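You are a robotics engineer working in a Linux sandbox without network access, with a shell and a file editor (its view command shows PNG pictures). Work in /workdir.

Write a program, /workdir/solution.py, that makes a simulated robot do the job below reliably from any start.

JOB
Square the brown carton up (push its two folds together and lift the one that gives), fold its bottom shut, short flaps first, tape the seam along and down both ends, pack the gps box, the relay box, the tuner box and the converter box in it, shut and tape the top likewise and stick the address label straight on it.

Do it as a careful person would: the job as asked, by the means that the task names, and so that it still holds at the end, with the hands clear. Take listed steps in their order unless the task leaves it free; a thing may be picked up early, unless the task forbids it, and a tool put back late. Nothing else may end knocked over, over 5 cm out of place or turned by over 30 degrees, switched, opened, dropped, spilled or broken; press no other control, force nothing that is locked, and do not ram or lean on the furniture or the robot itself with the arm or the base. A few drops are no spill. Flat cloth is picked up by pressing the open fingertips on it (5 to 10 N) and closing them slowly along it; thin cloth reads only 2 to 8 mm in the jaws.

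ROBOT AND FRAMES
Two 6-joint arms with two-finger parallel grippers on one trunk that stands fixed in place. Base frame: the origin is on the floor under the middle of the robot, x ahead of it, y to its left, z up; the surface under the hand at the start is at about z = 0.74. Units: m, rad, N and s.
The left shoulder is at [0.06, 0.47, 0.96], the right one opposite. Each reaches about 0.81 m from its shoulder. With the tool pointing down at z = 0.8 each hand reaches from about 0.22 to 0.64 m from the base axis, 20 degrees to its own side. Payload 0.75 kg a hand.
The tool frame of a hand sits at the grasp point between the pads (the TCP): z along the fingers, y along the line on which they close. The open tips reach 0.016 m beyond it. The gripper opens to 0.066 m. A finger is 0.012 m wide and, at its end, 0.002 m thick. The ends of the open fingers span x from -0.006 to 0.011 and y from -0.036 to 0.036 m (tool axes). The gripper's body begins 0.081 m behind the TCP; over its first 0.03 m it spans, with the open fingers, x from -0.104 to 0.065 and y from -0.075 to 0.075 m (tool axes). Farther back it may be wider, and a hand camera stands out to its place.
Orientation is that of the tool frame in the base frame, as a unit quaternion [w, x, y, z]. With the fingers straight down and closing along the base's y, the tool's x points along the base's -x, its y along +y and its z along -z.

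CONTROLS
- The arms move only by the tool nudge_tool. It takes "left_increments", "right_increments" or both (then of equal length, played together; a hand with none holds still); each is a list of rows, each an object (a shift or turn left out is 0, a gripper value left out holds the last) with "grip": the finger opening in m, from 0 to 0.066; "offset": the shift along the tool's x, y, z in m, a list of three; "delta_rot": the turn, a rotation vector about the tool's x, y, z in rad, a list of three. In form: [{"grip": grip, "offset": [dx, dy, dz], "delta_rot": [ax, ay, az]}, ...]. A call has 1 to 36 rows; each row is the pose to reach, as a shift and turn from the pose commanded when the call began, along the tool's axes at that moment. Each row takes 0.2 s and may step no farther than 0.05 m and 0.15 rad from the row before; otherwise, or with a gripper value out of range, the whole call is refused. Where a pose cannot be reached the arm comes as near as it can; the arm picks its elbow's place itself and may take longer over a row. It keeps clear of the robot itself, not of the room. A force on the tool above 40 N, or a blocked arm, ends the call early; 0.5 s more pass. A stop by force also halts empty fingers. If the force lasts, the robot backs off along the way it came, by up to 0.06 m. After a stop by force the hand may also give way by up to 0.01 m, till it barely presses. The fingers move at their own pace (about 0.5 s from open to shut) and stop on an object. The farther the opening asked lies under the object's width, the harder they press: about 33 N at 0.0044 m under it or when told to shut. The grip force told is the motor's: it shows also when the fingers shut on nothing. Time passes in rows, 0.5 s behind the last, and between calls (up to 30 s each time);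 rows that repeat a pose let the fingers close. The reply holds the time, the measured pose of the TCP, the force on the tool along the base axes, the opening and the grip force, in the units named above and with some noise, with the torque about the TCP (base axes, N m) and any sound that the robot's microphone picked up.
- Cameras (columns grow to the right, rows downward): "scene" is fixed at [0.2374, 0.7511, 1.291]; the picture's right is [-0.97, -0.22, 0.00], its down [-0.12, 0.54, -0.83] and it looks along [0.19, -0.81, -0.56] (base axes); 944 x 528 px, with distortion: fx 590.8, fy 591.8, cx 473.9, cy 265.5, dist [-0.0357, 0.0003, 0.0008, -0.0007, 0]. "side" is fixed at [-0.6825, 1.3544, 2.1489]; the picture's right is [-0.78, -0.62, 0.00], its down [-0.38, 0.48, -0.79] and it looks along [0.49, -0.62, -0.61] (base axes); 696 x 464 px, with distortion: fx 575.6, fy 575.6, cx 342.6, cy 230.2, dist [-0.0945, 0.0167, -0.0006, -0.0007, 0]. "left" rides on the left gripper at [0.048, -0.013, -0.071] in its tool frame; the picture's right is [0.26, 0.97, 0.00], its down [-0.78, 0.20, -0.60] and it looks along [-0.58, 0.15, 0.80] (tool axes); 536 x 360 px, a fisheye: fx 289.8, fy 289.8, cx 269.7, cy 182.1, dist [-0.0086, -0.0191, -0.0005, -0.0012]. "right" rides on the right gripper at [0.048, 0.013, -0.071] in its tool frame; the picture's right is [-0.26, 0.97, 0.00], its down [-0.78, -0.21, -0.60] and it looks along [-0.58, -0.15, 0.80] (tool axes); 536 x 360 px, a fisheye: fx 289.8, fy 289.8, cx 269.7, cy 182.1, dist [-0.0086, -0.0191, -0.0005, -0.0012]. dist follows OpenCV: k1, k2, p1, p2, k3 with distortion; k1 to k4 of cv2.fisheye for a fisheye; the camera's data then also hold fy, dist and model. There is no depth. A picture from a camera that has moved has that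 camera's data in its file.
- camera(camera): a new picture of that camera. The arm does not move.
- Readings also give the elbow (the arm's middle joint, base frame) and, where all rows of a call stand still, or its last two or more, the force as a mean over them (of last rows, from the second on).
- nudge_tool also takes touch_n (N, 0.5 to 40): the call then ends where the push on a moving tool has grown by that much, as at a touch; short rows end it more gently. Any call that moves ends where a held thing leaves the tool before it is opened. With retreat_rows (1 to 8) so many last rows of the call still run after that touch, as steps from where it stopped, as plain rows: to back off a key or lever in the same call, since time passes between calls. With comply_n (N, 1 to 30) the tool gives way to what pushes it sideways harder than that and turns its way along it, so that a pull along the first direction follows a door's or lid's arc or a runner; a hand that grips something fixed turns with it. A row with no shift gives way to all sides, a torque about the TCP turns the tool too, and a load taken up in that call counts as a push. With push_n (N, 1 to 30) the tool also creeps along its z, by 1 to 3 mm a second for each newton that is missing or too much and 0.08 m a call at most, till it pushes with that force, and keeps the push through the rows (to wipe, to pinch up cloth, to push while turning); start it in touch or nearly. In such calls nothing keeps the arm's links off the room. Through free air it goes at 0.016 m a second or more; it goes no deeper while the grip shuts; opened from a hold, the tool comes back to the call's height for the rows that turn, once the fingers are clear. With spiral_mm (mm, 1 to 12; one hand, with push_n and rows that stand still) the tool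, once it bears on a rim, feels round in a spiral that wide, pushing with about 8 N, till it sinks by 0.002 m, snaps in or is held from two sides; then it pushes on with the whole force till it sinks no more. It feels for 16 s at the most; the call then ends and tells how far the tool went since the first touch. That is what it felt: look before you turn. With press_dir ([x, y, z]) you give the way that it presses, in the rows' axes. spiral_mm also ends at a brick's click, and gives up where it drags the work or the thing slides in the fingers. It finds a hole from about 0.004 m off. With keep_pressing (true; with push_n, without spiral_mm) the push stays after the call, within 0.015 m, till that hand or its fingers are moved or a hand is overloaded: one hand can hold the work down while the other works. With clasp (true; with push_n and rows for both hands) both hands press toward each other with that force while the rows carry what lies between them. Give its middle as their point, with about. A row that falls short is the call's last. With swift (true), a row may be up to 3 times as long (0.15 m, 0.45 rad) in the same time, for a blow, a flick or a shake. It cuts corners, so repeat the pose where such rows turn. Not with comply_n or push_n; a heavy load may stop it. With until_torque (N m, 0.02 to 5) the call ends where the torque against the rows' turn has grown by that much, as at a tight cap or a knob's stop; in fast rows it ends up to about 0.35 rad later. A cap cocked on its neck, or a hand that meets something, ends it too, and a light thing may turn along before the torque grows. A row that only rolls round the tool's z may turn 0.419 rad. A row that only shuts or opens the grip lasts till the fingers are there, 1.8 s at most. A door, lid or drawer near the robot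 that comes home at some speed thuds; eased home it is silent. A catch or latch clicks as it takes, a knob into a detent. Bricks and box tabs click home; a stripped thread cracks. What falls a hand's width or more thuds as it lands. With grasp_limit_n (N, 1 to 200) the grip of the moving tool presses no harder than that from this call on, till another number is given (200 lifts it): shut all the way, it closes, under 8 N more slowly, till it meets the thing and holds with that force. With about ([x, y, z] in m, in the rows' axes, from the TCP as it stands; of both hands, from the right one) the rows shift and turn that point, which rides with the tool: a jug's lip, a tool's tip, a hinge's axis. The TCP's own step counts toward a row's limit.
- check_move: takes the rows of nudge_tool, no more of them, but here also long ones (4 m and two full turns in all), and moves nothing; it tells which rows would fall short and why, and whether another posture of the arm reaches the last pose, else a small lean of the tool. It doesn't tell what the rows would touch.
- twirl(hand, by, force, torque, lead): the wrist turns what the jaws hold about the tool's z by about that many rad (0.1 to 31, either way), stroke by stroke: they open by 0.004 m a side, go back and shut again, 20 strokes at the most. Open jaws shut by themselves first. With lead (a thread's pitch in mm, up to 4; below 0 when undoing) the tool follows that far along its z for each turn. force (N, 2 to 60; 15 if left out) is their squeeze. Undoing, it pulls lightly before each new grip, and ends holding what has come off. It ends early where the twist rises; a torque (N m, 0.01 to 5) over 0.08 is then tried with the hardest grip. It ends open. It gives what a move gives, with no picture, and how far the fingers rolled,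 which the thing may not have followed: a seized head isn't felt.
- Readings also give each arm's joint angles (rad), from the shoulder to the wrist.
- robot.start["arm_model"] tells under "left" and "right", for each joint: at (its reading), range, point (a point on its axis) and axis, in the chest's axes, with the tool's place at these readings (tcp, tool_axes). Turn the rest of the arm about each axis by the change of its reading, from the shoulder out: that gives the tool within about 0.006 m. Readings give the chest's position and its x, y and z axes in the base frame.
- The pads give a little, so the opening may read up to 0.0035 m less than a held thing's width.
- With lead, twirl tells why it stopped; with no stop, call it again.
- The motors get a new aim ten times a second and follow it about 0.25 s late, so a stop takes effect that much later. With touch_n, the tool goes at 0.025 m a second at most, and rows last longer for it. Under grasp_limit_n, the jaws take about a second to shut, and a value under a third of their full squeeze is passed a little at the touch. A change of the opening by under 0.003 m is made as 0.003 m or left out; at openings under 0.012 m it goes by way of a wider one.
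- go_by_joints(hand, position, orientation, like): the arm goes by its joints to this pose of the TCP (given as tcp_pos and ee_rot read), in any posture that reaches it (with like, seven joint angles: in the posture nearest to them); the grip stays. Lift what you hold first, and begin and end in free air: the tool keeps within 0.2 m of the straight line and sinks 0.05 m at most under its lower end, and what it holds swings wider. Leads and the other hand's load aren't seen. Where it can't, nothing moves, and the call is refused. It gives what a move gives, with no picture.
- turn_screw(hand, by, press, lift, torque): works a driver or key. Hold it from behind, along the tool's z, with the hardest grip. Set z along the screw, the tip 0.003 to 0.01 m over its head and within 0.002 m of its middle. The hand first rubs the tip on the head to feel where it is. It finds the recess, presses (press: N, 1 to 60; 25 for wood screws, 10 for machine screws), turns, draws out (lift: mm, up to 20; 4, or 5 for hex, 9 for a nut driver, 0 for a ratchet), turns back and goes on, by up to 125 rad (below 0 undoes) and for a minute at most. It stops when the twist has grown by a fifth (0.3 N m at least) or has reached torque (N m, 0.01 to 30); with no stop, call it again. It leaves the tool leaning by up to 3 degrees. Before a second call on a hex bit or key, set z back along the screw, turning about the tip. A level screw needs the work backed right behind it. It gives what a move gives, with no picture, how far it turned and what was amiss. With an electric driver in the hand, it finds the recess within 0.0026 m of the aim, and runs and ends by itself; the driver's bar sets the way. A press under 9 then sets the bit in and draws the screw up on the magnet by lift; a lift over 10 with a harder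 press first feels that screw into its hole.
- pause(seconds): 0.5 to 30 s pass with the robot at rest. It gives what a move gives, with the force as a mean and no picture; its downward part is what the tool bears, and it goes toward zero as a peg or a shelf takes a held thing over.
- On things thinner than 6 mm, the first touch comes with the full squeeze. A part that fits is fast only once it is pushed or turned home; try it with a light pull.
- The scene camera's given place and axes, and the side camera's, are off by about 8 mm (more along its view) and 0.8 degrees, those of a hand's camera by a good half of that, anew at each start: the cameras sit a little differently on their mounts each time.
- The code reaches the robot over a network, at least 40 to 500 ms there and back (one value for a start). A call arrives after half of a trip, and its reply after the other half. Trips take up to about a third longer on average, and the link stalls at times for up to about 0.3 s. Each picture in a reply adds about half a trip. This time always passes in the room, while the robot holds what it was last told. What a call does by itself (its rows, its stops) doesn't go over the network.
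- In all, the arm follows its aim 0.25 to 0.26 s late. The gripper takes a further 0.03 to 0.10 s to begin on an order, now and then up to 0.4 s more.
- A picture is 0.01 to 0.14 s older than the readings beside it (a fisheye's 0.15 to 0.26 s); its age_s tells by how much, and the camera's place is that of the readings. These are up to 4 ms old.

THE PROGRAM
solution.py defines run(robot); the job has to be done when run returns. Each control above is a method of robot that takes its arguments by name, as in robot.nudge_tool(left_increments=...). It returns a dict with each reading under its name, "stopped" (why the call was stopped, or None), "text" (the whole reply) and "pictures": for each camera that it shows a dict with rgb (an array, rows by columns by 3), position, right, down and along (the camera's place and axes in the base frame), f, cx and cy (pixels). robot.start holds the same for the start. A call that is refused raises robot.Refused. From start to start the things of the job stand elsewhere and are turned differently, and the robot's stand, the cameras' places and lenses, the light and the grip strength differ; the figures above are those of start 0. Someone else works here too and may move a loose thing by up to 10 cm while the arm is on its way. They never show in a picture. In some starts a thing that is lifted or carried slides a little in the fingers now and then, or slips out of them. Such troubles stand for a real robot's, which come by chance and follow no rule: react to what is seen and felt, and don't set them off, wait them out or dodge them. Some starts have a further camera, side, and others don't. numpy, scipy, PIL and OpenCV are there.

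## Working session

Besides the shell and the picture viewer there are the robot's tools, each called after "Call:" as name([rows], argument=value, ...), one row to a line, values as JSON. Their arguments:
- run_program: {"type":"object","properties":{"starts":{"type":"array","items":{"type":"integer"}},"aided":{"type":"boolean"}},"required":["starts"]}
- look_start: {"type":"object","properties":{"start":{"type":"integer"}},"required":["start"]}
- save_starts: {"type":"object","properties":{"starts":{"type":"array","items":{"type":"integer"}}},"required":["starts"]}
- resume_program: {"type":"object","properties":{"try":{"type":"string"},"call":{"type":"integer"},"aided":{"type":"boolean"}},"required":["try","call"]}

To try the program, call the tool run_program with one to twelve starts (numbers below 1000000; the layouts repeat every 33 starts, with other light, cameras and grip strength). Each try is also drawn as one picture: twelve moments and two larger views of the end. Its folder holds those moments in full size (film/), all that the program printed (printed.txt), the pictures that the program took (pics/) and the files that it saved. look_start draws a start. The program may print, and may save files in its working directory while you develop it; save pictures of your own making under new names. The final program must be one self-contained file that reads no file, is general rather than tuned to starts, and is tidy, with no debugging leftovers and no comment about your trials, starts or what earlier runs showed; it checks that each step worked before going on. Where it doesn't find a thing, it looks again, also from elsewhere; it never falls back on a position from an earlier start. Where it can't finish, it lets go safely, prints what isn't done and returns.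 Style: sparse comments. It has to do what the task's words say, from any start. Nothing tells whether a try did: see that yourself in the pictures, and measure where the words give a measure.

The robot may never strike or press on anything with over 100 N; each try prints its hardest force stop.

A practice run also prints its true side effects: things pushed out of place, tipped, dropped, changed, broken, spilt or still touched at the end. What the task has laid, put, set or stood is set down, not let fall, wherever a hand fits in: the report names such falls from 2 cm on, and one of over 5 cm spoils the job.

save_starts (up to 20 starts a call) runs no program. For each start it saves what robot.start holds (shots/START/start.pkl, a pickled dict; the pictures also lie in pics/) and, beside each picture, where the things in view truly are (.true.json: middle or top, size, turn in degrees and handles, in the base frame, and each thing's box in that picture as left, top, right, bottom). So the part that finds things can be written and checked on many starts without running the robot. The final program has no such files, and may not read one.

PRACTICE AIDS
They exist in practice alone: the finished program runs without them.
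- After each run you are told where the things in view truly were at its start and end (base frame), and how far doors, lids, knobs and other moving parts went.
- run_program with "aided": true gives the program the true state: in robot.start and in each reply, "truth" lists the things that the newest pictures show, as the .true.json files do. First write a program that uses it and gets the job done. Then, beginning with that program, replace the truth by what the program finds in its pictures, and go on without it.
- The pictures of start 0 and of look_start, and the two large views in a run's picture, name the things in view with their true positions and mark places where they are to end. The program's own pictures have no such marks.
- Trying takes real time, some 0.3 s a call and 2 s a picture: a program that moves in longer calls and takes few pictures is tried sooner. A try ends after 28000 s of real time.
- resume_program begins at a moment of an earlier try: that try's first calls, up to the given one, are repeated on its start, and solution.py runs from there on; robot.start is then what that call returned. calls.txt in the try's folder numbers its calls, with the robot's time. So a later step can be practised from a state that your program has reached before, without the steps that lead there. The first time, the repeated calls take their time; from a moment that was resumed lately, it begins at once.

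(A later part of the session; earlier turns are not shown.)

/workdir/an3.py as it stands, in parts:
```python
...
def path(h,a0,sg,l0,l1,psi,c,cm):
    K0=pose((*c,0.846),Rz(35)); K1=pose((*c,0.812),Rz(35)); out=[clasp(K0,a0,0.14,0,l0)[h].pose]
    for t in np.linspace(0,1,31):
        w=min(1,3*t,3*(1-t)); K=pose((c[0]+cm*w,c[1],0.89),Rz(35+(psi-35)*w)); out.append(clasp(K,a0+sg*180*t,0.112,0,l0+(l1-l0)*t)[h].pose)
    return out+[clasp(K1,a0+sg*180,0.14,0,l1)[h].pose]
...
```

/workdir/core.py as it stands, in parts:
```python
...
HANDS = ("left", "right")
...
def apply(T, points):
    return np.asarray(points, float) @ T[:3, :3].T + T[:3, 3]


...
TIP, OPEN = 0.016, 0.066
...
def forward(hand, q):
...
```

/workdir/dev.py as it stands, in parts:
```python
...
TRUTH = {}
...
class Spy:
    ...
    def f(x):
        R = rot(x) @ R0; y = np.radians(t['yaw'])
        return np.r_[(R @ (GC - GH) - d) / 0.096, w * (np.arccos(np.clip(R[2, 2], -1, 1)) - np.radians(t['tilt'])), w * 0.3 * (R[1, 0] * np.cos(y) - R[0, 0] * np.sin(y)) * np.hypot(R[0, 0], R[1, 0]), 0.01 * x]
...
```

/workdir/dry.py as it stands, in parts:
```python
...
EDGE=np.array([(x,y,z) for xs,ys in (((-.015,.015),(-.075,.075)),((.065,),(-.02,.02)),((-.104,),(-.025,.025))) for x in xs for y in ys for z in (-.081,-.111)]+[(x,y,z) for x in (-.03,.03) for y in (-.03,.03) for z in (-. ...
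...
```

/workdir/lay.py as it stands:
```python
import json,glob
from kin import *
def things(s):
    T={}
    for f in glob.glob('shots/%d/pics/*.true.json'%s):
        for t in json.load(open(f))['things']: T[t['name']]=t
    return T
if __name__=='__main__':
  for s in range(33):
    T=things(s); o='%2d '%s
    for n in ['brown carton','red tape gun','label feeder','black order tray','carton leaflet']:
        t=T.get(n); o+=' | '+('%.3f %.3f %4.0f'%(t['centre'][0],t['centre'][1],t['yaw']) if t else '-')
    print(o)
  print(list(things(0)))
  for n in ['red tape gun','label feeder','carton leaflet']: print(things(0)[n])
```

```bash
cd /workdir && sed -n 290,540p job.py
```

```text
    show(b, '90')  #D
    near = (-SPAN / 2 - 0.002, 0.06, 0.003)
    b.move(speed=0.08, left=[corner_at(B, near, pointing(-90, *turn), push=-UP * 11) for turn in ((35, 0), (38, 12))])
    b.move(speed=0.02, left=corner_at(B, near, pointing(-90, 38, 12), near[0], SPAN, -UP * 11))
    b.move(speed=0.05, left=[astride(B, 0.003, 12), astride(B, 0.003, 18)])
    b.move(right=[longs(90, up=0.02)["right"], longs(90, up=0.08, out=0.08)["right"]]); show(b, 'held %.1f' % (b.left.lag[2] * 1000))
    return b.carton


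# ------------------------------------------------------------------ taping

# The tool's pose in the gun's frame, whose origin is the roller and whose x runs from the handle forward.
GRASP = pose((-0.192, 0.033, -0.005), pointing(0, 90, 180))


def gun_turn(azimuth, dip, up=90):
    return Rz(azimuth) @ Ry(dip) @ Rx(up)


def rolled(home, t):
    """The gun is too heavy to be lifted lying, so it is rolled up on its nose first."""
    R = gun_turn(heading(home[:3, 0]) - 25 * t * t, 55 * t ** 0.8, 8 + 82 * t)
    flat = abs(R[2, 2])
    return pose((*home[:2, 3], TABLE + 0.029 * flat + 0.0125 * np.sqrt(1 - flat ** 2)), R)


def hanging(home):
    return pose((home[0, 3] - 0.08, home[1, 3], 0.86), gun_turn(-50, 90))


def fetch_gun(b):
    right = b.right
    b.gun = seek(b, "the tape gun", find_gun, apply(b.gun, (-0.14, 0.05, 0)), "right", far=0.12)
    T = pose((b.gun @ GRASP)[:3, 3], (rolled(b.gun, 0) @ GRASP)[:3, :3])
    b.move(by_joints=True, flips={"right": -1}, right=T @ pose((0, 0, -0.19)))
    b.move(right=Way(T @ pose((0, 0, -0.09)), 0.055))
    b.settle("right")
    find_gun(look(b, "right"))  #D
    b.move(speed=0.08, right=T)
    b.move(hold=5, squeeze=200, right=Way(T, 0)); show(b, 'gripped %.1f' % (right.width * 1000))
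    b.move(speed=0.1, right=[rolled(b.gun, t) @ GRASP for t in (0.05, 0.15, 0.3, 0.45, 0.6, 0.75, 0.9, 1)])
    right.trim, right.burden, right.working = np.zeros(6), (3.5, apply(inv(GRASP), (-0.115, 0.05, 0))), inv(GRASP)[:3, 3]
    b.move(right=hanging(b.gun) @ GRASP); show(b, 'gun up')
    b.held = find_held(look(b, *HANDS), right.at)


def return_gun(b):
    right = b.right
    b.move(right=[hanging(b.gun) @ b.held, shifted(rolled(b.gun, 1), UP * 0.03) @ b.held])
    b.move(speed=0.06, right=shifted(rolled(b.gun, 1), UP * 0.002) @ b.held)
    right.burden, right.working = None, vec(0, 0, TIP)
    b.move(speed=0.1, right=[rolled(b.gun, t) @ b.held for t in (0.9, 0.75, 0.6, 0.45, 0.3, 0.15, 0.05, 0)]); show(b, 'lying', ['right'])
    b.move(speed=0.05, hold=3, right=Way(shifted(right.goal, -UP * 0.002), 0.055))
    b.move(right=right.goal @ pose((0, 0, -0.19)))
    rise(b, apply(b.gun, (-0.14, 0.05, 0)), "right", far=0.12)


def heard(b, sound):
    return str(b.reply.get("heard", "")).count(sound)


def tape(b, rim):
    """Up the right end, along the seam and down the left end, where the blade cuts it."""
    B = shifted(b.carton, UP * rim)

    def roller(y, z, dip, along=0.0, up=0.0):
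        return Way(B @ pose((0, y, z), gun_turn(-90, dip)) @ b.held, push=B[:3, :3] @ vec(0, along, up))

    def aside(x, y, z, force=0):
        return corner_at(B, (x, y, z), pointing(-135, 35), push=-UP * force)

    def say(t): show(b, t, ['right']); gun_show(b, b.held, B)  #D
    b.move(right=[roller(-0.17, 0.0, 110), roller(-0.14, -0.038, 130)]); say('at wall')
    b.held = find_held(look(b, *HANDS), b.right.at)
    b.move(speed=0.04, right=roller(-0.124, -0.038, 130, 6)); say('on wall')
    b.move(speed=0.04, right=roller(-0.124, -0.01, 130, 4.5, 3)); say('up wall')
    b.move(speed=0.05, right=[roller(-0.128, 0, 130, 0, 3), roller(-0.126, 0.03, 125, 0, 3), roller(-0.1, 0.028, 110, 2, 2),
                              roller(-0.092, 0.0145, 100, 1, -7)]); say('on top')
    b.move(speed=0.05, right=[roller(0, 0.0145, 90, 1, -8), roller(0, 0.0145, 90, -1, -10)]); say('along')

    # The roller holds the flaps while the left hand makes way and steadies the carton from the side.
    b.move(speed=0.05, left=[astride(B, 0.004), astride(B, 0.025)])
    b.move(left=[shifted(astride(B, 0.03).pose, B[:3, 1] * 0.02), aside(0.056, 0.07, 0.025)])
    b.move(speed=0.06, left=aside(0.056, 0.06, 0.003, 18))
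    b.move(speed=0.05, right=roller(0.095, 0.0145, 55, 0, -7)); say('end')
    b.move(speed=0.04, right=[roller(0.105, 0.0145, 48, 0, -5), roller(0.135, 0.02, 40), roller(0.135, -0.002, 29)])
    rips = 0
    for z in (-0.002, -0.012, -0.022, -0.029, -0.034, -0.039):
        b.move(speed=0.02, right=roller(0.122, z, 27, -6, -1)); say('down')
        rips += heard(b, "rip")
        if rips >= 3:
            break
    b.move(speed=0.05, right=[roller(0.13, z, 29), roller(0.14, -0.04, 50)])
    b.move(speed=0.1, right=[roller(0.16, -0.02, 55), roller(0.16, 0.07, 55)]); say('cut')
    cut = heard(b, "snap")
    b.move(right=[roller(0.05, 0.08, 70), roller(-0.14, 0.07, 90)], left=[aside(0.056, 0.06, 0.003), aside(0.07, 0.11, 0.08)])
    if not cut and not heard(b, "snap"):
        print("NOT CUT")


def close(b, rim, gaping, tucked, shut):
    advance(b, gaping, tucked, lambda attempt: fold_shorts(b, rim))
    fold_longs(b, rim)
    inspect(b, b.carton, shut, hands=["right"])
    fetch_gun(b)
    tape(b, rim)
    return_gun(b)
    if inspect(b, b.carton, shut, tucked) != shut:
        raise Failed("the tape does not hold")


# ----------------------------------------------------------------- packing

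# How far ahead of its middle a box is held; its place along the carton, its tilt going in, and what it comes to lie on.
PLACES = {"gps": (0.016, -0.004, 0, 0.004), "relay": (0.025, 0.056, 16, 0.008), "tuner": (0.035, -0.058, -16, 0.008),
          "converter": (0.016, -0.004, 0, 0.036)}


def pack(b, name):
    left, (_, width, height), (ahead, place, tilt, floor) = b.left, BOXES[name].size, PLACES[name]
    R = pointing(0, 64)
    hold = tips_at(vec(ahead, 0, height - 0.008), R)
    box = seek(b, "the %s box" % name, lambda views: find_box(views, name), b.tray[:3, 3], "left", far=0.12)
    if box[:3, 0] @ (box[:3, 3] - SHOULDER["left"]) < 0:
        box = box @ pose(R=Rz(180))
    S = box @ hold
    b.move(by_joints=True, left=S @ pose((0, 0, -0.11)))
    b.settle("left")
    find_box(look(b, "left"), name)  #D
    b.move(speed=0.1, left=[shifted(S, UP * 0.03), S])
    b.move(hold=5, left=Way(S, width - 0.006)); show(b, name + ' w %.1f' % (left.width * 1000), ['left'])
    b.move(left=[shifted(S, UP * 0.03), shifted(S, UP * 0.2)])

    def inside(z, back=0.0):
        return b.carton @ pose((0.045 - ahead - back, place, z), Rx(tilt)) @ pose((0, 0, -height / 2)) @ hold

    low = floor + height / 2 + (0.014 if tilt else 0.002)
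    b.move(by_joints=True, left=inside(0.215, 0.02))
    b.settle("left")
    look(b, "left")  #D
    b.move(speed=0.1, left=[inside(0.13), inside(low + 0.025)])
    b.move(speed=0.05, left=inside(low)); show(b, 'low w %.1f' % (left.width * 1000), ['left'])
    if norm(left.lag) > 0.004:
        b.move(left=left.at)
    b.move(hold=3, left=Way(left.goal, width + 0.008))
    b.move(speed=0.12, left=[inside(0.13), inside(0.22, 0.02)])
    inspect(b, b.carton, "open", far=0.12, hands=["left"])
    box_show(name)  #D


def room_for_packing(discs):
    places = [pose((0.375, y, TABLE), Rz(-5)) for y in np.arange(0.03, -0.06, -0.005)]
    return next((F for F in places if clearance(discs, F, (-0.08, -0.11), (0.08, 0.11)) > 0.02), places[-1])


# --------------------------------------------------------------- labelling

def by_corner(L, pitch, up=0.0):
    """The right hand, from the side, at the label's free end."""
    R = Rx(pitch) @ pointing(-85, 0, -90)
    return L @ pose(vec(-0.047, 0.018, up) - R @ vec(0.0025, 0, TIP), R)


def take_label(b):
    L = seek(b, "the label", find_label, b.label[:3, 3], "right", far=0.1)
    b.move(by_joints=True, right=Way(shifted(by_corner(L, 30, 0.1), L[:3, 1] * 0.05), 0.03))
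    b.move(right=shifted(by_corner(L, 30), L[:3, 1] * 0.04))
    b.settle("right")
    find_label(look(b, "right"))  #D
    b.move(speed=0.05, right=by_corner(L, 30))
    b.move(hold=5, squeeze=200, right=Way(by_corner(L, 30), 0))
    b.move(speed=0.06, right=[by_corner(L, 30, 0.04), by_corner(L, 30, 0.12)]); label_show('taken')
    look(b, "right")  #D


def stick_label(b):
    B = shifted(b.carton, UP * TOP)
    L = B @ pose((0.034, 0, 0.0035), Rz(90))

    def thumb(x, y, z, force=0):
        return corner_at(B, (x, y, z), pointing(-90, 50), push=-UP * force)

    b.move(by_joints=True, right=by_corner(L, 24, 0.1), left=thumb(0.04, 0.13, 0.1))
    b.settle("right"); label_show('above', B)
    look(b, *HANDS)  #D
    b.move(speed=0.06, right=by_corner(L, 24, 0.035))
    b.move(speed=0.03, right=by_corner(L, 24, 0.004), left=thumb(0.04, 0.1, 0.08)); label_show('down', B)
    b.move(left=thumb(0.04, 0.02, 0.03))
    b.move(speed=0.05, left=thumb(0.04, 0.02, 0.004, 8))
    b.move(hold=3, right=Way(shifted(b.right.goal, UP * 0.003), 0.008))
    b.move(speed=0.04, right=shifted(b.right.goal, -B[:3, 0] * 0.05)); label_show('out', B)
    b.move(right=shifted(b.right.goal, -B[:3, 0] * 0.06 - B[:3, 1] * 0.06 + UP * 0.08))
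    b.move(speed=0.06, left=[thumb(x, y, 0.004, 6) for x, y in ((0.034, -0.045), (0.06, -0.045), (0.06, 0.048), (0.01, 0.048), (0.01, -0.045))])
    b.move(left=[thumb(0.01, -0.045, 0.02), thumb(0.01, 0.05, 0.1)]); label_show('wiped', B)


# ----------------------------------------------------------------- the job

BENCH = pose((0.40, -0.065, TABLE), Rz(35))


def prepare(b):
    views = survey(b)
    print('inliers', calibrate([b.left, b.right], views))
    b.gun, b.tray, b.label = find_gun(views), find_tray(views), find_label(views)
    b.carton = find_carton(views, pose((0.43, 0, TABLE)), ["flat"])[1]
    edge = [(0.09 * x, 0.125 * y, 0) for x, y in product(np.linspace(-1, 1, 9), repeat=2)]
    gun = apply(b.gun, [(-0.102, 0.06, 0), (-0.19, 0.033, 0), (-0.24, 0.033, 0), (-0.28, 0.033, 0), (-0.02, 0.02, 0)])
    b.discs = np.vstack([apply(b.tray, edge) * vec(1, 1, 0) + UP * 0.013,
                         np.column_stack([gun[:, :2], (0.052, 0.02, 0.02, 0.02, 0.03)])])
    show(b, 'prepared')  #D


def make_square(b):
    drag(b, room_for_flat(b.discs))
    advance(b, "flat", "tube", lambda attempt: square(b, attempt), 6)


def make_bottom(b):
    advance(b, "tube", "upside down", lambda attempt: stand_up(b, BENCH, 0.239))
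    close(b, BOTTOM, "upside down", "half shut below", "shut below")


def turn_over(b):
    advance(b, "shut below", "on its side", lambda attempt: lay_down(b))
    advance(b, "on its side", "open", lambda attempt: stand_up(b, room_for_packing(b.discs), 0.168))


def fill(b):
    rise(b, apply(b.carton, (0, 0, 0.12)), "right", far=0.32)
    for name in BOXES:
        pack(b, name)


def make_top(b):
    inspect(b, b.carton, "open")
    inspect(b, carry(b, BENCH), "open")
    close(b, TOP, "open", "half shut", "shut")


def address(b):
    take_label(b)
    stick_label(b)
    inspect(b, b.carton, "shut")


STEPS = (prepare, make_square, make_bottom, turn_over, fill, make_top, address)
```

```bash
cd /workdir && cat aid.py dev.py go dry.py off.py mklay.py; cat lp.py fv.py
```

```text
FINDS = []
DRY = {}
def now(n): return TRUTH.get('brown carton ' + n, {}).get('now', 0)
def true_carton():
    t = TRUTH['brown carton']; c = t['centre']; s = -0.075 * cos(now('left wall'))
    F = pose((c[0], c[1], TABLE), Rz(wrap(t['yaw'] + 90, 180)))
    if t['tilt'] < 30: return ('flat', F) if now('left wall') < 45 else ('tube', F @ pose((0.1255, s, 0)))
    if t['tilt'] > 150: return 'on its side', F @ pose((0.0545, s, 0))
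    end, names, x = ('bottom', ('upside down', 'half shut below', 'shut below'), 0.0768) if c[2] > 0.83 else ('top', ('open', 'half shut', 'shut'), -0.0768)
    a = lambda *w: min(now('%s %s flap' % (k, end)) for k in w)
    return names[2 if a('front', 'back') > 75 else 1 if a('left', 'right') > 75 else 0], F @ pose((x, s, 0))
def record(name, views, args, r):
    FINDS.append((name, list(views), args, r, dict(TRUTH))); return r
def true_gun():
    t = TRUTH['red tape gun']; R = Rz(heading(vec(*t['centre']) - t['handles'][0]) - 10.25); return pose(t['centre'] - R @ vec(-0.141, 0.05, 0), R)
def true_box(name):
    t = TRUTH[name + ' box']; return pose((*t['centre'][:2], t['foot_top_z'][0]), Rz(t['yaw'] + (0 if name == 'gps' else 90)))
def true_tray(): t = TRUTH['black order tray']; return pose((*t['centre'][:2], TABLE), Rz(t['yaw']))
def true_label(): t = TRUTH['address label']; return pose(t['centre'], Rz(t['yaw'] + 90))
def true_held(at): return GRASP if DRY else inv(gun_truth((at @ inv(GRASP))[:3, :3], 0)) @ at
def find_carton(views, near, states):
    if DRY: return states[0], (true_carton()[1] if len(views) > 6 else near)
    return record('carton', views, (near, states), true_carton())
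def find_gun(views): return record('gun', views, (), true_gun())
def find_tray(views): return record('tray', views, (), true_tray())
def find_label(views): return record('label', views, (), true_label())
def find_box(views, name): return record('box', views, (name,), true_box(name))
def find_held(views, at):
    H = true_held(at); D = GRASP @ inv(H); print('   held off', (D[:3, 3] * 1000).round(), np.degrees(rotvec(D[:3, :3])).round())
    return record('held', views, (at,), H)
def box_show(name): t = TRUTH[name + ' box']; print('   at', (apply(inv(true_carton()[1]), t['centre']) * 1000).round(), t['yaw'], t['tilt'])
def label_show(t='', B=np.eye(4)):
    l = TRUTH['address label']; print('   label', t, (apply(inv(B), l['centre']) * 1000).round(), 'yaw %.0f' % (l['yaw'] - heading(B[:3, 0])), l['tilt'], (vec(*l['foot_top_z']) - B[2, 3]) * 1000)


# ------------------------------------------------------------ development only
import pickle, glob, traceback
np.set_printoptions(precision=4, suppress=True, linewidth=200)
CAL34 = {'left': (vec(1.5, 1.2, -2.2, 15., -17.3, 32.) / 1000, vec(0, 0.0005, 0.0016)),
         'right': (vec(-1.8, -2.4, -1.8, -12.8, 7.9, 40.7) / 1000, vec(0, 0.002, -0.0016))}
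TRUTH = {}
STATES = []
PICS = []
SHOWN = {}


import io
class Pk(pickle.Pickler):
    def persistent_id(s, o): return o.__name__ if isinstance(o, type) and globals().get(o.__name__) is o and o.__module__ == __name__ else None
class Upk(pickle.Unpickler):
    def persistent_load(s, n): return globals()[n]
def dumps(o):
    f = io.BytesIO(); Pk(f, 2).dump(o); return f.getvalue()
def loads(d): return Upk(io.BytesIO(d)).load()


class Spy:
    def __init__(s, robot):
        s.r, s.start, s.Refused, s.n, s.t = robot, robot.start, robot.Refused, 0, 0
        s.note(robot.start)

    def note(s, r):
        for t in r.get('truth', []):
            o = TRUTH.get(t['name'])
            if o and 'shirt' not in t['name'] and 'towel' not in t['name'] and 'cloth' not in t['name'] and 'centre' in t and 'moves' not in t and 'left_tcp_pos' in r and norm(vec(*t['centre']) - o['centre']) > 0.008:
                d = min(norm(vec(*r[h + '_tcp_pos']) - t['centre']) for h in HANDS)
                if d > 0.2 or abs(t['centre'][2] - o['centre'][2]) < 0.002 and t['name'] != 'brown carton': print('MOVED', s.n, t['name'], o['centre'], o['yaw'], t['centre'], t['yaw'], '%.2f' % d)
            TRUTH[t['name']] = t
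        s.fresh = r.get('truth', [])
        s.t = r.get('t', s.t)
        if 'left_tcp_pos' in r: s.last = {k: v for k, v in r.items() if k.startswith(HANDS)}

    def __getattr__(s, k):
        def call(**kw):
            r = getattr(s.r, k)(**kw); s.n += 1; s.note(r)
            if k == 'camera': PICS.append((s.n, kw['camera'], r['pictures'][kw['camera']], s.last, dict(TRUTH), [t['name'] for t in s.fresh]))
            extra = {k: v for k, v in r.items() if (k not in s.start or k == 'heard') and 'allow a turn' not in k and 'mean' not in k and 'so far' not in k}
            if extra and k == 'nudge_tool': print('EXTRA', *extra.values())
            return r
        return call


def short(name):
    return ''.join('k' if w == 'back' else w[0] for w in name.split()[2:])


def show(b, tag='', hands=HANDS):
    o = '%s [%d t%.0f]' % (tag, b.robot.n, b.robot.t)
    for h in hands:
        a = b.arm[h]; o += ' %s%d,%d,%d F%d,%d,%d' % (h[0], *(a.lag * 1000).round(), *a.force.round())
        if np.abs(a.aim - a.read).max() > 0.15: o += ' dq%s' % (a.aim - a.read).round(2)
    T = sorted(b.robot.fresh, key=lambda t: t['name'])
    w = {short(t['name']): '%s=%.0f' % (short(t['name']), t['now']) for t in T if 'now' in t and short(t['name']) not in ('kw', 'rw')}
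    w.update({'c': '%d,%d,%d y%d t%d' % (*np.round(np.array(t['centre']) * 1000), t['yaw'], t['tilt']) for t in T if t['name'] == 'brown carton'})
    print(o, '|', *[v for k, v in w.items() if SHOWN.get(k, k + '=0') != v.replace('-0', '0')]); SHOWN.update({k: v.replace('-0', '0') for k, v in w.items()})
    r = b.robot; b.robot = None; rep = b.reply; b.reply = None
    STATES.append((r.n, tag, dumps(b.__dict__), dict(TRUTH))); b.robot, b.reply = r, rep


def snap(b, *names):
    for n in names: b.robot.camera(camera=n)


def fresh(robot, cls=None):
    b = (cls or Bot)(Spy(robot))
    for h in HANDS: b.arm[h].offsets, b.arm[h].shift = CAL34[h]
    return b


def resumed(robot, run, n, cls=None):
    S = pickle.load(open(glob.glob('/workdir/runs/%s*/states.pkl' % run)[0], 'rb'))
    STATES.extend(e for e in S if e[0] <= n); e = STATES[-1]; assert e[0] == n, [x[0] for x in S]
    b = object.__new__(cls or Bot); b.__dict__.update(loads(e[2])); TRUTH.update(e[3])
    b.robot = Spy(robot); b.robot.n = n; b.reply = robot.start
    for a in b.arm.values(): a.push = getattr(a, 'push', NO_PUSH); a.flip = getattr(a, 'flip', 1); a.burden = getattr(a, 'burden', None); a.grip = getattr(a, 'grip', 0 if a.width < 0.03 else OPEN); a.working = getattr(a, 'working', vec(0, 0, TIP))
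    return b


def safe(f):
    def run(robot):
        try: f(robot)
        except Exception: t = traceback.format_exc().splitlines(); print([l.split()[-3] + l.split()[-1] for l in t if 'solution.py' in l], t[-1])
        finally: pickle.dump(STATES, open('states.pkl', 'wb')); open('finds.pkl', 'wb').write(dumps(FINDS))
    return run


def carton_truth():
    t = TRUTH['brown carton']; c = t['centre']
    return pose((c[0], c[1], 0.74), Rz(t['yaw'] + 90))
def upright_truth():
    t = TRUTH['brown carton']; R = Rz(t['yaw'] + 90); lw = TRUTH['brown carton left wall']
    if t['tilt'] < 45 or t['centre'][2] < 0.78: return pose((0.42, -0.06, 0.9165), Rz(22))
    c = t['centre'] + R @ vec(0.0768, -0.075 * cos(lw['now']), 0)
    k = TRUTH['brown carton back wall']['centre']
    return pose((c[0], c[1], t['centre'][2] + 0.0505), R)
def gun_truth(R0, w=1.0):
    from scipy.optimize import least_squares
    GC, GH = vec(-0.141, 0.05, 0), vec(-0.235, 0.033, 0)
    t = TRUTH['red tape gun']; c = vec(*t['centre']); d = c - vec(*t['handles'][0])
    def f(x):
        R = rot(x) @ R0; y = np.radians(t['yaw'])
        return np.r_[(R @ (GC - GH) - d) / 0.096, w * (np.arccos(np.clip(R[2, 2], -1, 1)) - np.radians(t['tilt'])), w * 0.3 * (R[1, 0] * np.cos(y) - R[0, 0] * np.sin(y)) * np.hypot(R[0, 0], R[1, 0]), 0.01 * x]
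    R = rot(least_squares(f, np.zeros(3) + 0.01).x) @ R0
    return pose(c - R @ GC, R)
def gun_show(b, H, B=np.eye(4)):
    if 'Fake' in str(b.robot.r): return H
    if not any(t['name'] == 'red tape gun' for t in b.robot.fresh): print('   gun unseen'); return H
    G = gun_truth((b.right.at @ inv(H))[:3, :3], 0); D = inv(b.right.at @ inv(H)) @ G; L = inv(B) @ G
    print('   roller', (L[:3, 3] * 1000).round(), 'el %.0f' % np.degrees(np.arctan2(-L[2, 0], L[2, 1])), 'off', (D[:3, 3] * 1000).round(), np.degrees(rotvec(D[:3, :3])).round(), 'w%.1f' % (b.right.width * 1000), b.reply['right_wrist_torque'])
    return inv(G) @ b.right.at
#!/bin/bash
# go            -> whole job;   go RUN CALL 'python code' -> resume
if [ -z "$1" ]; then cat > main.py <<X
@safe
def run(robot):
    b = Bot(Spy(robot))
    for step in STEPS[:${N:-99}]: step(b); show(b, '== ' + step.__name__)
X
else cat > main.py <<X
@safe
def run(robot):
    b = resumed(robot, '$1', $2)
    $3
    for step in STEPS[${4:-99}:${N:-99}]: step(b); show(b, '== ' + step.__name__)
X
fi
./mk see.py cal.py model.py ${EYES:-aid.py} job.py main.py
# kinematic dry run of solution.py:  dry.py layout|RUN:CALL [-v]
import sys,pickle,glob,numpy as np,os,io,contextlib
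G={'__name__':'sol'}; exec(compile(open('/workdir/solution.py').read(),'solution.py','exec'),G); globals().update({k:v for k,v in G.items() if k[:2]!='__'})
import lay
BALL=np.array([(0,0,0,.014),(0,0,-.045,.035),(0,.055,-.095,.025),(0,-.055,-.095,.025),(-.085,0,-.085,.032),(-.05,0,-.1,.025),(.048,0,-.08,.022),(0,0,-.14,.04),(0,0,-.2,.035)]); RAD=np.r_[BALL[:,3],[.033]*4]
EDGE=np.array([(x,y,z) for xs,ys in (((-.015,.015),(-.075,.075)),((.065,),(-.02,.02)),((-.104,),(-.025,.025))) for x in xs for y in ys for z in (-.081,-.111)]+[(x,y,z) for x in (-.03,.03) for y in (-.03,.03) for z in (-.15,-.22)])
def balls(h,q):
    T=forward(h,q); P=apply(T,BALL[:,:3]); e=SHOULDER[h]+UPPER*Rz(SIDE[h]*np.degrees(q[0]))@vec(np.sin(q[1]+CRANK),0,np.cos(q[1]+CRANK))
    return np.vstack([P,np.linspace(P[-1],e,6)[1:5]])
class Fake:
    class Refused(Exception): pass
    def __init__(s,arg):
        s.start=pickle.load(open('/workdir/shots/1/start.pkl','rb')); s.t=0; s.log=[]; s.full=[]; s.pics=s.start['pictures']
        s.q={h:np.delete(s.start[h+'_joint angles'],2) for h in HANDS}; s.g={h:0.066 for h in HANDS}
        s.cmd={h:forward(h,s.q[h]) for h in HANDS}
        if ':' in arg:
            r,n=arg.split(':'); e=[e for e in pickle.load(open(sorted(glob.glob('/workdir/runs/%s*/states.pkl'%r))[0],'rb')) if e[0]<=int(n)][-1]
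            d=loads(e[2]); s.truth=list(e[3].values())
            for h in HANDS: s.q[h]=d['arm'][h].read; s.cmd[h]=d['arm'][h].sent
        else: s.truth=list(LAY[int(arg)].values())
        s.start=s.reply()
    def reply(s):
        r=dict(s.start); r.update(t=s.t,truth=s.truth,stopped=None)
        for h in HANDS: r[h+'_joint angles']=np.insert(s.q[h],2,0).tolist(); r[h+'_gripper_width']=s.g[h]
        return r
    def go(s,h,T):
        c=[inverse(h,T,f) for f in (1,-1)]
        if c[0] is None: print('DRY out of reach',h,T[:3,3],'t%d'%s.t); return
        q=min(c,key=lambda q:np.abs(q-s.q[h]).sum())+SAG[0]+SAG[1]*own_weight(h,s.q[h])
        if np.abs(q-s.q[h]).max()>0.4: print('DRY jump t%d'%s.t,h,s.q[h].round(2),q.round(2))
        s.q[h]=q; s.cmd[h]=T; s.full.append((h,s.t,q)); s.log.append((h,s.t,own_weight(h,q)[1],abs(q[4]),abs(q[3]),abs(q[5]),(T[:3,3]-0.2*T[:3,2])[1]))
    def go_by_joints(s,hand,position,orientation,like):
        w,x,y,z=orientation; s.q[hand]=np.delete(like,2); s.go(hand,pose(position,Rotation.from_quat([x,y,z,w]).as_matrix())); s.t+=1; return s.reply()
    def nudge_tool(s,**k):
        R={h:k[h+'_increments'] for h in HANDS if h+'_increments' in k}; T0=dict(s.cmd); n=len(next(iter(R.values()))); near=low=9
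        for i in range(n):
            for h in R:
                r=R[h][i]; T=T0[h]@pose(r['offset'],rot(r['delta_rot'])); d=gap(T,s.cmd[h])
                if d[0]>0.05 or d[1]>0.15: print('DRY row too long t%d'%s.t,h,d)
                s.go(h,T); s.g[h]=r.get('grip',s.g[h])
            A,B=(balls(h,s.q[h]) for h in HANDS); near=min(near,(norm(A[:,None]-B[None],axis=2)-RAD[:,None]-RAD[None]).min())
            for h in R:
                P=apply(forward(h,s.q[h]),EDGE); low=min(low,np.maximum(P[:,0]-0.2,P[:,2]-0.833).min())
        if low<float(os.environ.get('LOW',0.006)): print('DRY platform %.0f t%d'%(low*1000,s.t),[f.name+':%d'%f.lineno for f in traceback.extract_stack() if f.filename=='solution.py'][-5:-3])
        if near<float(os.environ.get('NEAR',0.012)): print('DRY near %.0f t%d'%(near*1000,s.t),[f.name+':%d'%f.lineno for f in traceback.extract_stack() if f.filename=='solution.py'][-5:-3])
        s.t+=n*0.2+0.7; return s.reply()
    def camera(s,**k): return dict(pictures=s.pics,truth=s.truth)
    def pause(s,seconds): s.t+=seconds; return s.reply()
LAY=pickle.load(open('/workdir/layouts.pkl','rb')); os.chdir('/tmp'); DRY['on']=1; G['calibrate']=lambda *a:9999; G['dumps']=lambda o:b''
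for arg in [a for a in sys.argv[1:] if a!='-v']:
    TRUTH.clear(); f=Fake(arg); out=io.StringIO()
    with contextlib.redirect_stdout(out): run(f)
    L=out.getvalue().splitlines()
    o=arg+' t%d'%f.t
    for h in HANDS:
        M=np.array([l[1:] for l in f.log if l[0]==h])
        if len(M): o+=' %s M%.1f@%d q5 %.2f@%d'%(h[0],M[:,1].max(),M[M[:,1].argmax(),0],M[:,4].max(),M[M[:,4].argmax(),0])+(' ymin %.2f@%d'%(M[:,5].min(),M[M[:,5].argmin(),0]) if h=='right' else '')
    print(o)
    for i,l in enumerate(L):
        if '-v' in sys.argv or l.startswith(('DRY',"['")): print('  ',l[:170], '' if '-v' in sys.argv else '<- '+next((m[:24] for m in L[i::-1] if ' t' in m and m[0] not in " D['"),''))
if os.environ.get('Q'):
    h,a,e=os.environ['Q'].split(); seen=None
    for l in f.full:
        if l[0]==h and float(a)<=l[1]<=float(e) and (seen is None or np.abs(l[2]-seen).max()>0.3): print('%.0f'%l[1],l[2].round(2)); seen=l[2]
if os.environ.get('P'):
    for l in f.full[:int(os.environ['P'])]: T=forward(l[0],l[2]); print(l[0][0],l[2].round(2),T[:3,3].round(3),apply(T,(-.11,0,-.085)).round(3))
# offline helpers: load a run's pictures as Views
import sys,glob,pickle,numpy as np,cv2,os
def lib(*files):
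    G={'__name__':'lib'}; exec(compile(''.join(open('/workdir/'+f).read() for f in files),'lib','exec'),G); return G
def load(G,run):
    d=sorted(glob.glob('/workdir/runs/'+run+('' if 'start' in run else '*')))[-1]
    P=pickle.load(open(d+'/pics.pkl','rb')); arms={h:G['Arm'](h) for h in ('left','right')}; V=[]
    for n,h,pic,last,T,fresh,*rest in P:
        if h not in arms: continue
        a=arms[h]; a.read=np.delete(last[h+'_joint angles'],2); a.width=last[h+'_gripper_width']
        v=G['View'](a,pic); v.n,v.T,v.fresh,v.last,v.tag=n,T,fresh,last,(rest[0] if rest else ''); V.append(v)
    return arms,V
import lay,pickle,glob,copy
from off import *
L={s:lay.things(s) for s in range(33)}
G=lib('core.py','dev.py','see.py','cal.py','model.py')
for d in glob.glob('runs/*_start*/finds.pkl'):
    s=int(d.split('start')[1].split('/')[0])%33
    if all(n in L[s] for n in ('red tape gun','address label','black order tray','gps box','relay box','tuner box','converter box')): continue
    F=G['loads'](open(d,'rb').read())
    if F and F[0][0]=='gun':
        for k,v in F[0][4].items(): L[s].setdefault(k,v)
need=['brown carton','red tape gun','black order tray','address label','gps box','relay box','tuner box','converter box']
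print({s:''.join(n.split()[-2][0] for n in need if n not in L[s]) for s in L if any(n not in L[s] for n in need)})
ref=pickle.load(open('runs/113_start34/pics.pkl','rb'))[-1][4]
for s in L:
    for n in need:
        if n not in L[s]:
            t=copy.deepcopy(ref[n]); c=L[s]['brown carton']['centre']; d=np.array([c[0]-0.44,c[1]-0.041-(0.03 if 'gun' in n else 0),0])
            t['centre']=(t['centre']+d).tolist()
            if 'handles' in t: t['handles']=[(t['handles'][0]+d).tolist()]
            L[s][n]=t
pickle.dump(L,open('layouts.pkl','wb'))
# last N pictures of the newest (or given) run -> v/a.png :  lp.py N cols zoom [filter] [run]
import cv2,glob,sys,numpy as np
n,c,z=int(sys.argv[1]),int(sys.argv[2]),float(sys.argv[3]); fl=sys.argv[4] if len(sys.argv)>4 else ''
r=sorted(glob.glob('runs/%s*'%(sys.argv[5] if len(sys.argv)>5 else '')))[-1]
fs=[f for f in sorted(glob.glob(r+'/pics/*.png')) if fl in f.split('/')[-1]][-n:]; print(r,[f.split('/')[-1] for f in fs])
ims=[cv2.resize(cv2.imread(f),(int(536*z),int(360*z)),interpolation=cv2.INTER_AREA if z<1 else cv2.INTER_CUBIC) for f in fs]
while len(ims)%c: ims.append(ims[0]*0)
cv2.imwrite('v/a.png',np.vstack([np.hstack(ims[i:i+c]) for i in range(0,len(ims),c)]))
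import sys,glob,cv2
from mont import *
# fv.py run idx,idx.. cols x0 y0 x1 y1 zoom
run=sorted(glob.glob('runs/%s*'%sys.argv[1]))[-1]; f=sorted(glob.glob(run+'/film/*.png'))
f=[f[int(i)] for i in sys.argv[2].split(',')]; c=int(sys.argv[3]); x0,y0,x1,y1=map(int,sys.argv[4:8]); z=float(sys.argv[8])
print(cv2.imread(f[0]).shape)
cv2.imwrite('v/a.png',mont([cv2.resize((255*(cv2.imread(x)[y0:y1,x0:x1]/255.)**0.7).astype('uint8'),None,fx=z,fy=z,interpolation=cv2.INTER_CUBIC) for x in f],c,None,[x.split('/')[-1][:-4] for x in f]))
```

```bash
cd /workdir && cut -c1-150 runs/119_start34/printed.txt | grep -v '^EXTRA' | grep -v 'roller' | head -110; cat mk; ls runs/119_start34 | head
```

```text
clasped [172 t312] l0,1,1 F-8,13,5 r-2,3,-2 F9,-6,-4 | fbf=90 ftf=1 lbf=90 lw=91 rbf=90 343,-106,867 y-53 t90
turned [173 t316] l-2,-1,2 F-4,11,1 r-2,1,-2 F5,-8,-3 | kbf=90 377,-34,960 y-86 t176
seen on its side [180 t329] l3,0,-1 F0,0,-3 r1,0,-2 F2,2,2 | ktf=1 452,-30,895 y-85 t180
pinched 2.7 2.7 low 31 [186 t341] l0,0,-2 F-1,-1,3 r0,0,0 F0,0,2 | ltf=1 rtf=1 452,-28,895 y-85 t180
carried [187 t346] l0,-2,0 F-4,5,-1 r-1,0,1 F-2,-4,-1 | rtf=0 430,26,857 y-94 t106
foot [188 t347] l0,-2,-1 F2,-1,10 r0,1,2 F2,0,9 | ltf=0 429,26,831 y-95 t105
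rolled [189 t350] l3,-1,-3 F1,-1,8 r4,-2,-1 F1,2,6 | ltf=2 rtf=2 451,24,792 y-95 t90
seen open [196 t358] l0,-2,-1 F4,-2,1 r1,-1,1 F3,4,1 | rtf=1 454,24,792 y-95 t90
== turn_over [196 t358] l0,-2,-1 F4,-2,1 r1,-1,1 F3,4,1 |
gps w 51.0 [207 t373] l1,0,-2 F-2,0,3 |
low w 51.0 [214 t385] l-2,1,-7 F0,1,7 |
seen open [220 t394] l0,1,0 F3,-3,2 r2,0,1 F0,1,0 |
   at [33. -3. 20.] 175.0 0
relay w 51.0 [230 t407] l3,0,2 F-3,1,2 |
low w 51.0 [237 t418] l-3,2,-6 F0,-1,5 | ftf=0 ltf=1
seen open [243 t427] l-1,0,-2 F3,-3,2 r2,1,1 F0,0,0 |
   at [28. 55. 20.] 86.0 0
tuner w 34.5 [253 t440] l0,-1,0 F-2,1,3 |
low w 34.5 [261 t452] l-5,-2,-8 F-1,1,7 | ftf=-1
seen open [267 t460] l-1,-2,-1 F3,-4,1 r2,1,1 F1,1,0 |
   at [ 16. -58.  19.] 87.0 0
converter w 45.3 [277 t474] l1,-1,0 F0,0,5 |
low w 45.3 [285 t486] l-2,-1,-1 F0,-2,1 |
seen open [290 t493] l-2,-2,-1 F3,-3,1 r2,1,1 F0,0,0 |
   at [32. -1. 54.] 84.0 0
== fill [290 t493] l-2,-2,-1 F3,-3,1 r2,1,1 F0,0,0 |
seen open [294 t496] l-2,-2,0 F2,-2,0 r2,0,0 F-2,-4,-1 |
pinched 2.7 2.7 [299 t506] l1,0,2 F0,-1,8 r-1,2,3 F0,1,8 | rtf=2 455,25,792 y-94 t90
seen open [307 t519] l3,1,1 F3,-4,1 r1,0,2 F2,2,2 | ltf=0 rtf=0 461,-20,792 y-54 t90
shorts in [310 t530] l6,2,2 F4,-6,1 r5,-1,4 F-1,10,1 | ktf=-1 ltf=148 rtf=148 456,-16,792 y-53 t90
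seen half shut [316 t553] l2,2,1 F-3,4,-2 r-1,1,1 F2,2,1 | ktf=-0 ltf=90 rtf=90
MOVED 323 gps box [0.422, -0.045, 0.759] -143.0 [0.437, -0.032, 0.759] -141.0 0.12
MOVED 323 relay box [0.382, -0.002, 0.76] 128.0 [0.395, 0.01, 0.76] 130.0 0.12
MOVED 323 tuner box [0.442, -0.099, 0.759] 129.0 [0.459, -0.085, 0.759] 131.0 0.10
MOVED 323 converter box [0.419, -0.044, 0.793] 127.0 [0.434, -0.031, 0.793] 129.0 0.10
90 [323 t564] l1,0,0 F-1,1,14 r-1,1,1 F2,1,10 | ktf=90 ftf=90 470,-3,792 y-51 t90
held 1.6 [327 t574] l1,-2,2 F-1,2,16 r-2,2,-5 F0,-1,-2 | ltf=91
seen shut [330 t578] l1,-2,2 F0,2,16 r-2,-1,-5 F2,2,0 |
gripped 22.2 [341 t597] l1,-1,2 F-2,2,16 r-1,3,0 F1,0,5 | ltf=90
gun up [343 t605] l1,-1,2 F0,1,15 r0,1,2 F4,0,-7 |
   held off [ -1.  -2. -13.] [-1.  4. -0.]
at wall [347 t608] r0,0,0 F-3,0,-2 |
   held off [  1.  -1. -15.] [-1.  4. -0.]
on wall [351 t611] r0,0,3 F7,-4,-6 |
up wall [352 t613] r1,-2,0 F5,-2,-8 |
on top [353 t618] r1,0,2 F4,1,1 |
along [354 t622] r-1,2,1 F-2,-1,6 |
end [358 t636] r-1,2,4 F0,-6,2 |
down [360 t642] r-6,3,7 F-2,11,-7 |
down [361 t644] r-6,4,3 F-4,2,-2 |
down [362 t645] r-7,4,6 F-3,0,-3 |
down [363 t646] r-7,5,7 F-3,-3,-1 |
cut [365 t652] r0,-1,3 F0,1,-7 |
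MOVED 366 red tape gun [0.279, 0.106, 1.052] -53.0 [0.529, -0.197, 1.052] 65.0 0.06
lying [369 t666] r1,-1,0 F1,0,-1 |
seen shut [376 t681] l2,2,0 F1,0,-2 r2,0,0 F-2,-2,-1 |
== make_top [376 t681] l2,2,0 F1,0,-2 r2,0,0 F-2,-2,-1 |
   label taken [ 334. -510.  915.] yaw -104 39 [884. 946.]
MOVED 389 gps box [0.437, -0.032, 0.759] -141.0 [0.442, -0.025, 0.759] -138.0 0.21
MOVED 389 tuner box [0.459, -0.085, 0.759] 131.0 [0.466, -0.077, 0.759] 134.0 0.20
MOVED 389 converter box [0.434, -0.031, 0.793] 129.0 [0.439, -0.024, 0.793] 131.0 0.17
   label above [ 34. -29.  82.] yaw -11 39 [ 47.5 115.5]
   label down [ 42. -26.  10.] yaw -8 0 [ 1.5 18.5]
   label out [ 42. -27.   3.] yaw -8 0 [1.5 4.5]
MOVED 402 gps box [0.442, -0.025, 0.759] -138.0 [0.47, -0.096, 0.759] -125.0 0.11
MOVED 402 relay box [0.398, 0.014, 0.76] 133.0 [0.418, -0.068, 0.76] 146.0 0.10
MOVED 402 tuner box [0.467, -0.078, 0.759] 134.0 [0.506, -0.142, 0.759] 147.0 0.14
MOVED 402 converter box [0.439, -0.025, 0.793] 132.0 [0.467, -0.096, 0.793] 145.0 0.08
MOVED 402 address label [0.459, -0.045, 0.846] 31.0 [0.491, -0.111, 0.846] 44.0 0.06
   label wiped [ 25. -99.   3.] yaw 5 0 [1.5 4.5]
seen shut [407 t735] l3,1,2 F2,-2,0 r-2,2,0 F0,0,-3 | 494,-59,792 y-34 t90
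== address [407 t735] l3,1,2 F2,-2,0 r-2,2,0 F0,0,-3 |
#!/bin/bash
cat core.py dev.py $@ > solution.py
calls.txt
film
film.png
finds.pkl
pics
printed.txt
solution.py
states.pkl
```

```bash
cd /workdir && tail -32 runs/119_start34/calls.txt | cut -c1-120; python3 lp.py 6 3 0.9 '' 119; cat st5.py | head -60
```

```text
376 681.2 s camera
377 684.2 s nudge_tool
378 685.3 s pause
379 685.4 s camera
380 688.6 s nudge_tool
381 690.0 s nudge_tool
382 691.0 s pause
383 691.1 s camera
384 692.7 s nudge_tool
385 694.7 s nudge_tool
386 697.6 s nudge_tool
387 698.7 s pause
388 698.8 s camera
389 705.2 s nudge_tool
390 706.2 s nudge_tool
391 707.2 s nudge_tool
392 708.2 s pause
393 708.3 s camera
394 708.4 s camera
395 710.4 s nudge_tool
396 712.4 s nudge_tool
397 713.8 s nudge_tool
398 715.5 s nudge_tool
399 716.9 s nudge_tool
400 719.1 s nudge_tool
401 720.7 s nudge_tool
402 727.5 s nudge_tool
403 729.9 s nudge_tool
404 733.9 s nudge_tool
405 735.0 s pause
406 735.0 s camera
407 735.1 s camera
runs/119_start34 ['437_right.png', '442_right.png', '447_left.png', '448_right.png', '461_left.png', '462_right.png']
def lab(t='', B=np.eye(4)):
    l = TRUTH['address label']; print('   label', t, (apply(inv(B), l['centre']) * 1000).round(), 'yaw %.0f' % (l['yaw'] - heading(B[:3, 0])), l['tilt'], (vec(*l['foot_top_z']) - B[2, 3]) * 1000)
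def label_hold(L, pitch):
    R = Rx(pitch) @ pointing(-85, 0, -90)
    return L @ pose(vec(-0.047, 0.018, 0) - R @ vec(0.0025, 0, TIP), R)
def take_label(b):
    l = TRUTH['address label']; L = pose(l['centre'], Rz(l['yaw'] + 90)); T = label_hold(L, 30)
    b.move(by_joints=True, right=Way(shifted(T, L[:3, 1] * 0.05 + UP * 0.1), 0.03))
    b.move(right=shifted(T, L[:3, 1] * 0.04)); b.settle('right')
    b.move(speed=0.05, right=T)
    b.move(hold=5, squeeze=200, right=Way(T, 0))
    b.move(speed=0.06, right=[shifted(T, UP * 0.04), shifted(T, UP * 0.12)]); lab('taken'); print(b.right.width)
def stick_label(b, B):
    L = B @ pose((0.034, 0, 0.0035), Rz(90))
    R = pointing(-90, 50)
    b.move(by_joints=True, right=label_hold(shifted(L, UP * 0.1), 24), left=finger(B, (0.04, 0.12, 0.1), R)); b.settle('right'); lab('above', B); snap(b, 'left')
    b.move(speed=0.06, right=label_hold(shifted(L, UP * 0.035), 24)); lab('near', B)
    b.move(speed=0.03, right=label_hold(shifted(L, UP * 0.015), 24)); lab('lower', B)
    b.move(speed=0.03, right=label_hold(shifted(L, UP * 0.004), 24)); lab('down', B); snap(b, 'left', 'right')
    b.move(left=finger(B, (0.04, 0.02, 0.03), R))
    b.move(speed=0.05, left=finger(B, (0.04, 0.02, 0.004), R, push=-UP * 8)); lab('pressed', B); show(b, 'pressed')
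    b.move(hold=3, right=Way(shifted(b.right.goal, UP * 0.003), 0.008)); lab('open', B); snap(b, 'right')
    b.move(speed=0.04, right=shifted(b.right.goal, -B[:3, 0] * 0.05)); lab('out', B); snap(b, 'right', 'left')
    b.move(right=shifted(b.right.goal, -B[:3, 0] * 0.03 + UP * 0.06), left=finger(B, (0.04, 0.06, 0.1), R, grip=OPEN)); lab('free', B); snap(b, 'left'); show(b, 'free')
```

View /workdir/v/a.png

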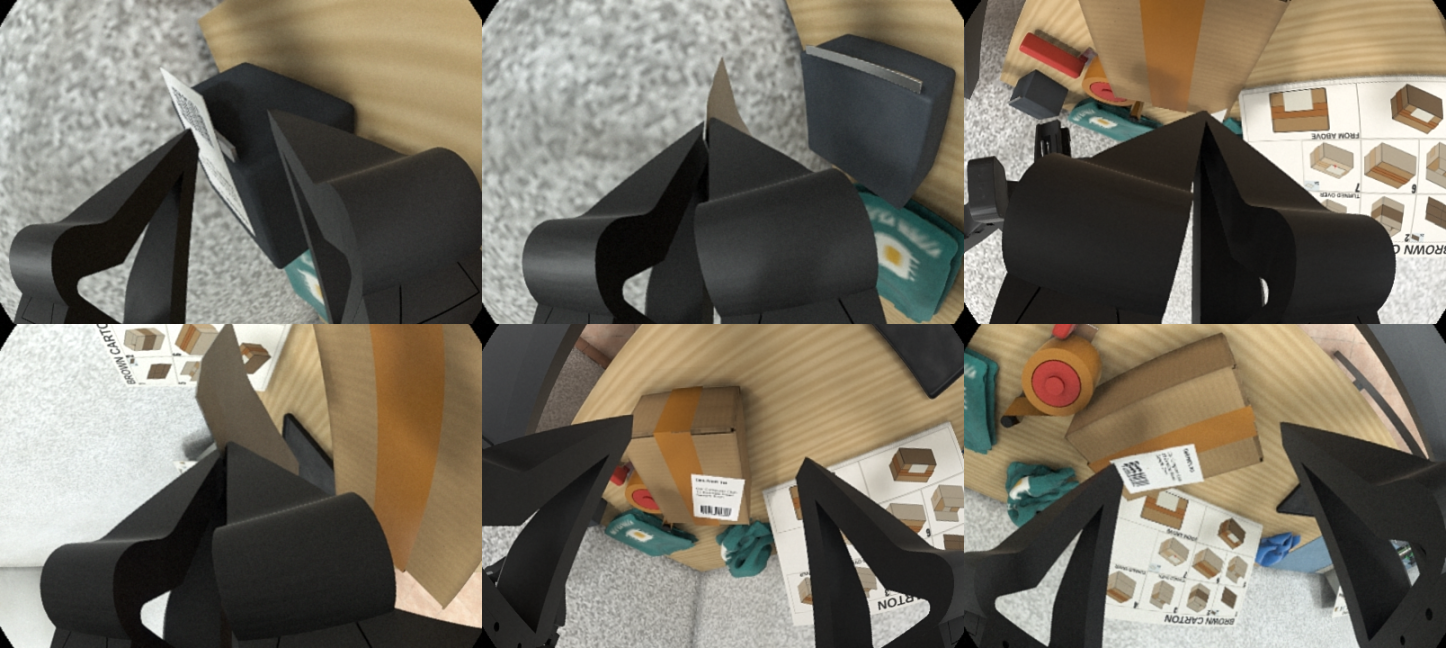

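```bash
cd /workdir && ./go 119 376 'address(b)' && cat > /tmp/q.py <<'X'
import sys,os
sys.argv=['dry.py','119:376']; sys.path.insert(0,'/workdir')
exec(open('/workdir/dry.py').read())
for h in HANDS:
  L=[l for l in f.full if l[0]==h]
  for l in L[::3]:
    T=forward(h,l[2]); P=apply(T,np.vstack([EDGE,[[0,0,TIP]]])); k=P[:,2].argmin()
    if 14<l[1]<24: print(h[0],'%.0f'%l[1],l[2].round(2),T[:3,3].round(3),'low',P[k].round(3))
print(TRUTH['address label'])
X
python3 /tmp/q.py
```

```text
119:376 t53 l M13.7@39 q5 0.26@39 r M9.6@28 q5 1.63@17 ymin -0.49@0
l 17 [ 0.98  0.12  1.58 -0.    1.15 -0.05] [0.31  0.097 1.022] low [0.313 0.093 1.007]
l 17 [ 0.97  0.12  1.62 -0.01  1.08 -0.04] [0.317 0.094 1.014] low [0.32  0.09  0.999]
l 17 [ 0.97  0.12  1.65 -0.02  1.   -0.03] [0.323 0.092 1.006] low [0.327 0.087 0.991]
l 17 [ 0.96  0.12  1.69 -0.02  0.93 -0.02] [0.329 0.089 0.998] low [0.333 0.084 0.983]
l 17 [ 0.96  0.12  1.72 -0.03  0.85 -0.01] [0.334 0.087 0.99 ] low [0.339 0.081 0.976]
l 17 [ 0.95  0.12  1.76 -0.04  0.77  0.  ] [0.339 0.085 0.983] low [0.344 0.079 0.969]
l 17 [ 0.95  0.12  1.8  -0.05  0.68  0.01] [0.344 0.083 0.975] low [0.349 0.077 0.962]
l 17 [ 0.94  0.13  1.84 -0.06  0.6   0.03] [0.348 0.082 0.968] low [0.354 0.075 0.955]
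l 17 [ 0.94  0.13  1.88 -0.06  0.51  0.04] [0.352 0.081 0.962] low [0.358 0.074 0.949]
l 17 [ 0.93  0.13  1.92 -0.07  0.42  0.05] [0.355 0.081 0.956] low [0.361 0.073 0.943]
r 17 [ 0.57  0.11  2.21 -0.68  1.56  0.91] [ 0.302 -0.464  0.932] low [ 0.326 -0.356  0.916]
r 17 [ 0.59  0.13  2.2  -0.6   1.37  0.66] [ 0.317 -0.431  0.9  ] low [ 0.316 -0.442  0.888]
r 17 [ 0.62  0.15  2.18 -0.53  1.18  0.4 ] [ 0.332 -0.39   0.875] low [ 0.333 -0.399  0.861]
r 17 [ 0.64  0.16  2.16 -0.45  0.98  0.14] [ 0.347 -0.344  0.857] low [ 0.349 -0.35   0.842]
r 17 [ 0.67  0.18  2.14 -0.36  0.78 -0.14] [ 0.363 -0.295  0.849] low [ 0.366 -0.297  0.833]
r 17 [ 0.69  0.19  2.12 -0.28  0.57 -0.42] [ 0.379 -0.243  0.85 ] low [ 0.384 -0.242  0.835]
r 17 [ 0.72  0.21  2.1  -0.19  0.35 -0.71] [ 0.395 -0.193  0.863] low [ 0.402 -0.189  0.849]
r 17 [ 0.75  0.23  2.08 -0.1   0.13 -1.02] [ 0.412 -0.147  0.886] low [ 0.419 -0.14   0.874]
r 17 [ 0.78  0.24  2.06 -0.   -0.1  -1.32] [ 0.427 -0.11   0.918] low [ 0.346 -0.185  0.905]
r 17 [ 0.8   0.26  2.04  0.09 -0.33 -1.63] [ 0.44  -0.083  0.957] low [ 0.376 -0.166  0.92 ]
r 24 [ 0.8   0.26  2.05  0.09 -0.33 -1.63] [ 0.44  -0.086  0.955] low [ 0.375 -0.169  0.918]
{'name': 'address label', 'centre': [0.334, -0.519, 0.815], 'size': [0.076, 0.114, 0.0], 'yaw': -104.0, 'tilt': 0, 'foot_top_z': [0.814, 0.816]}
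```

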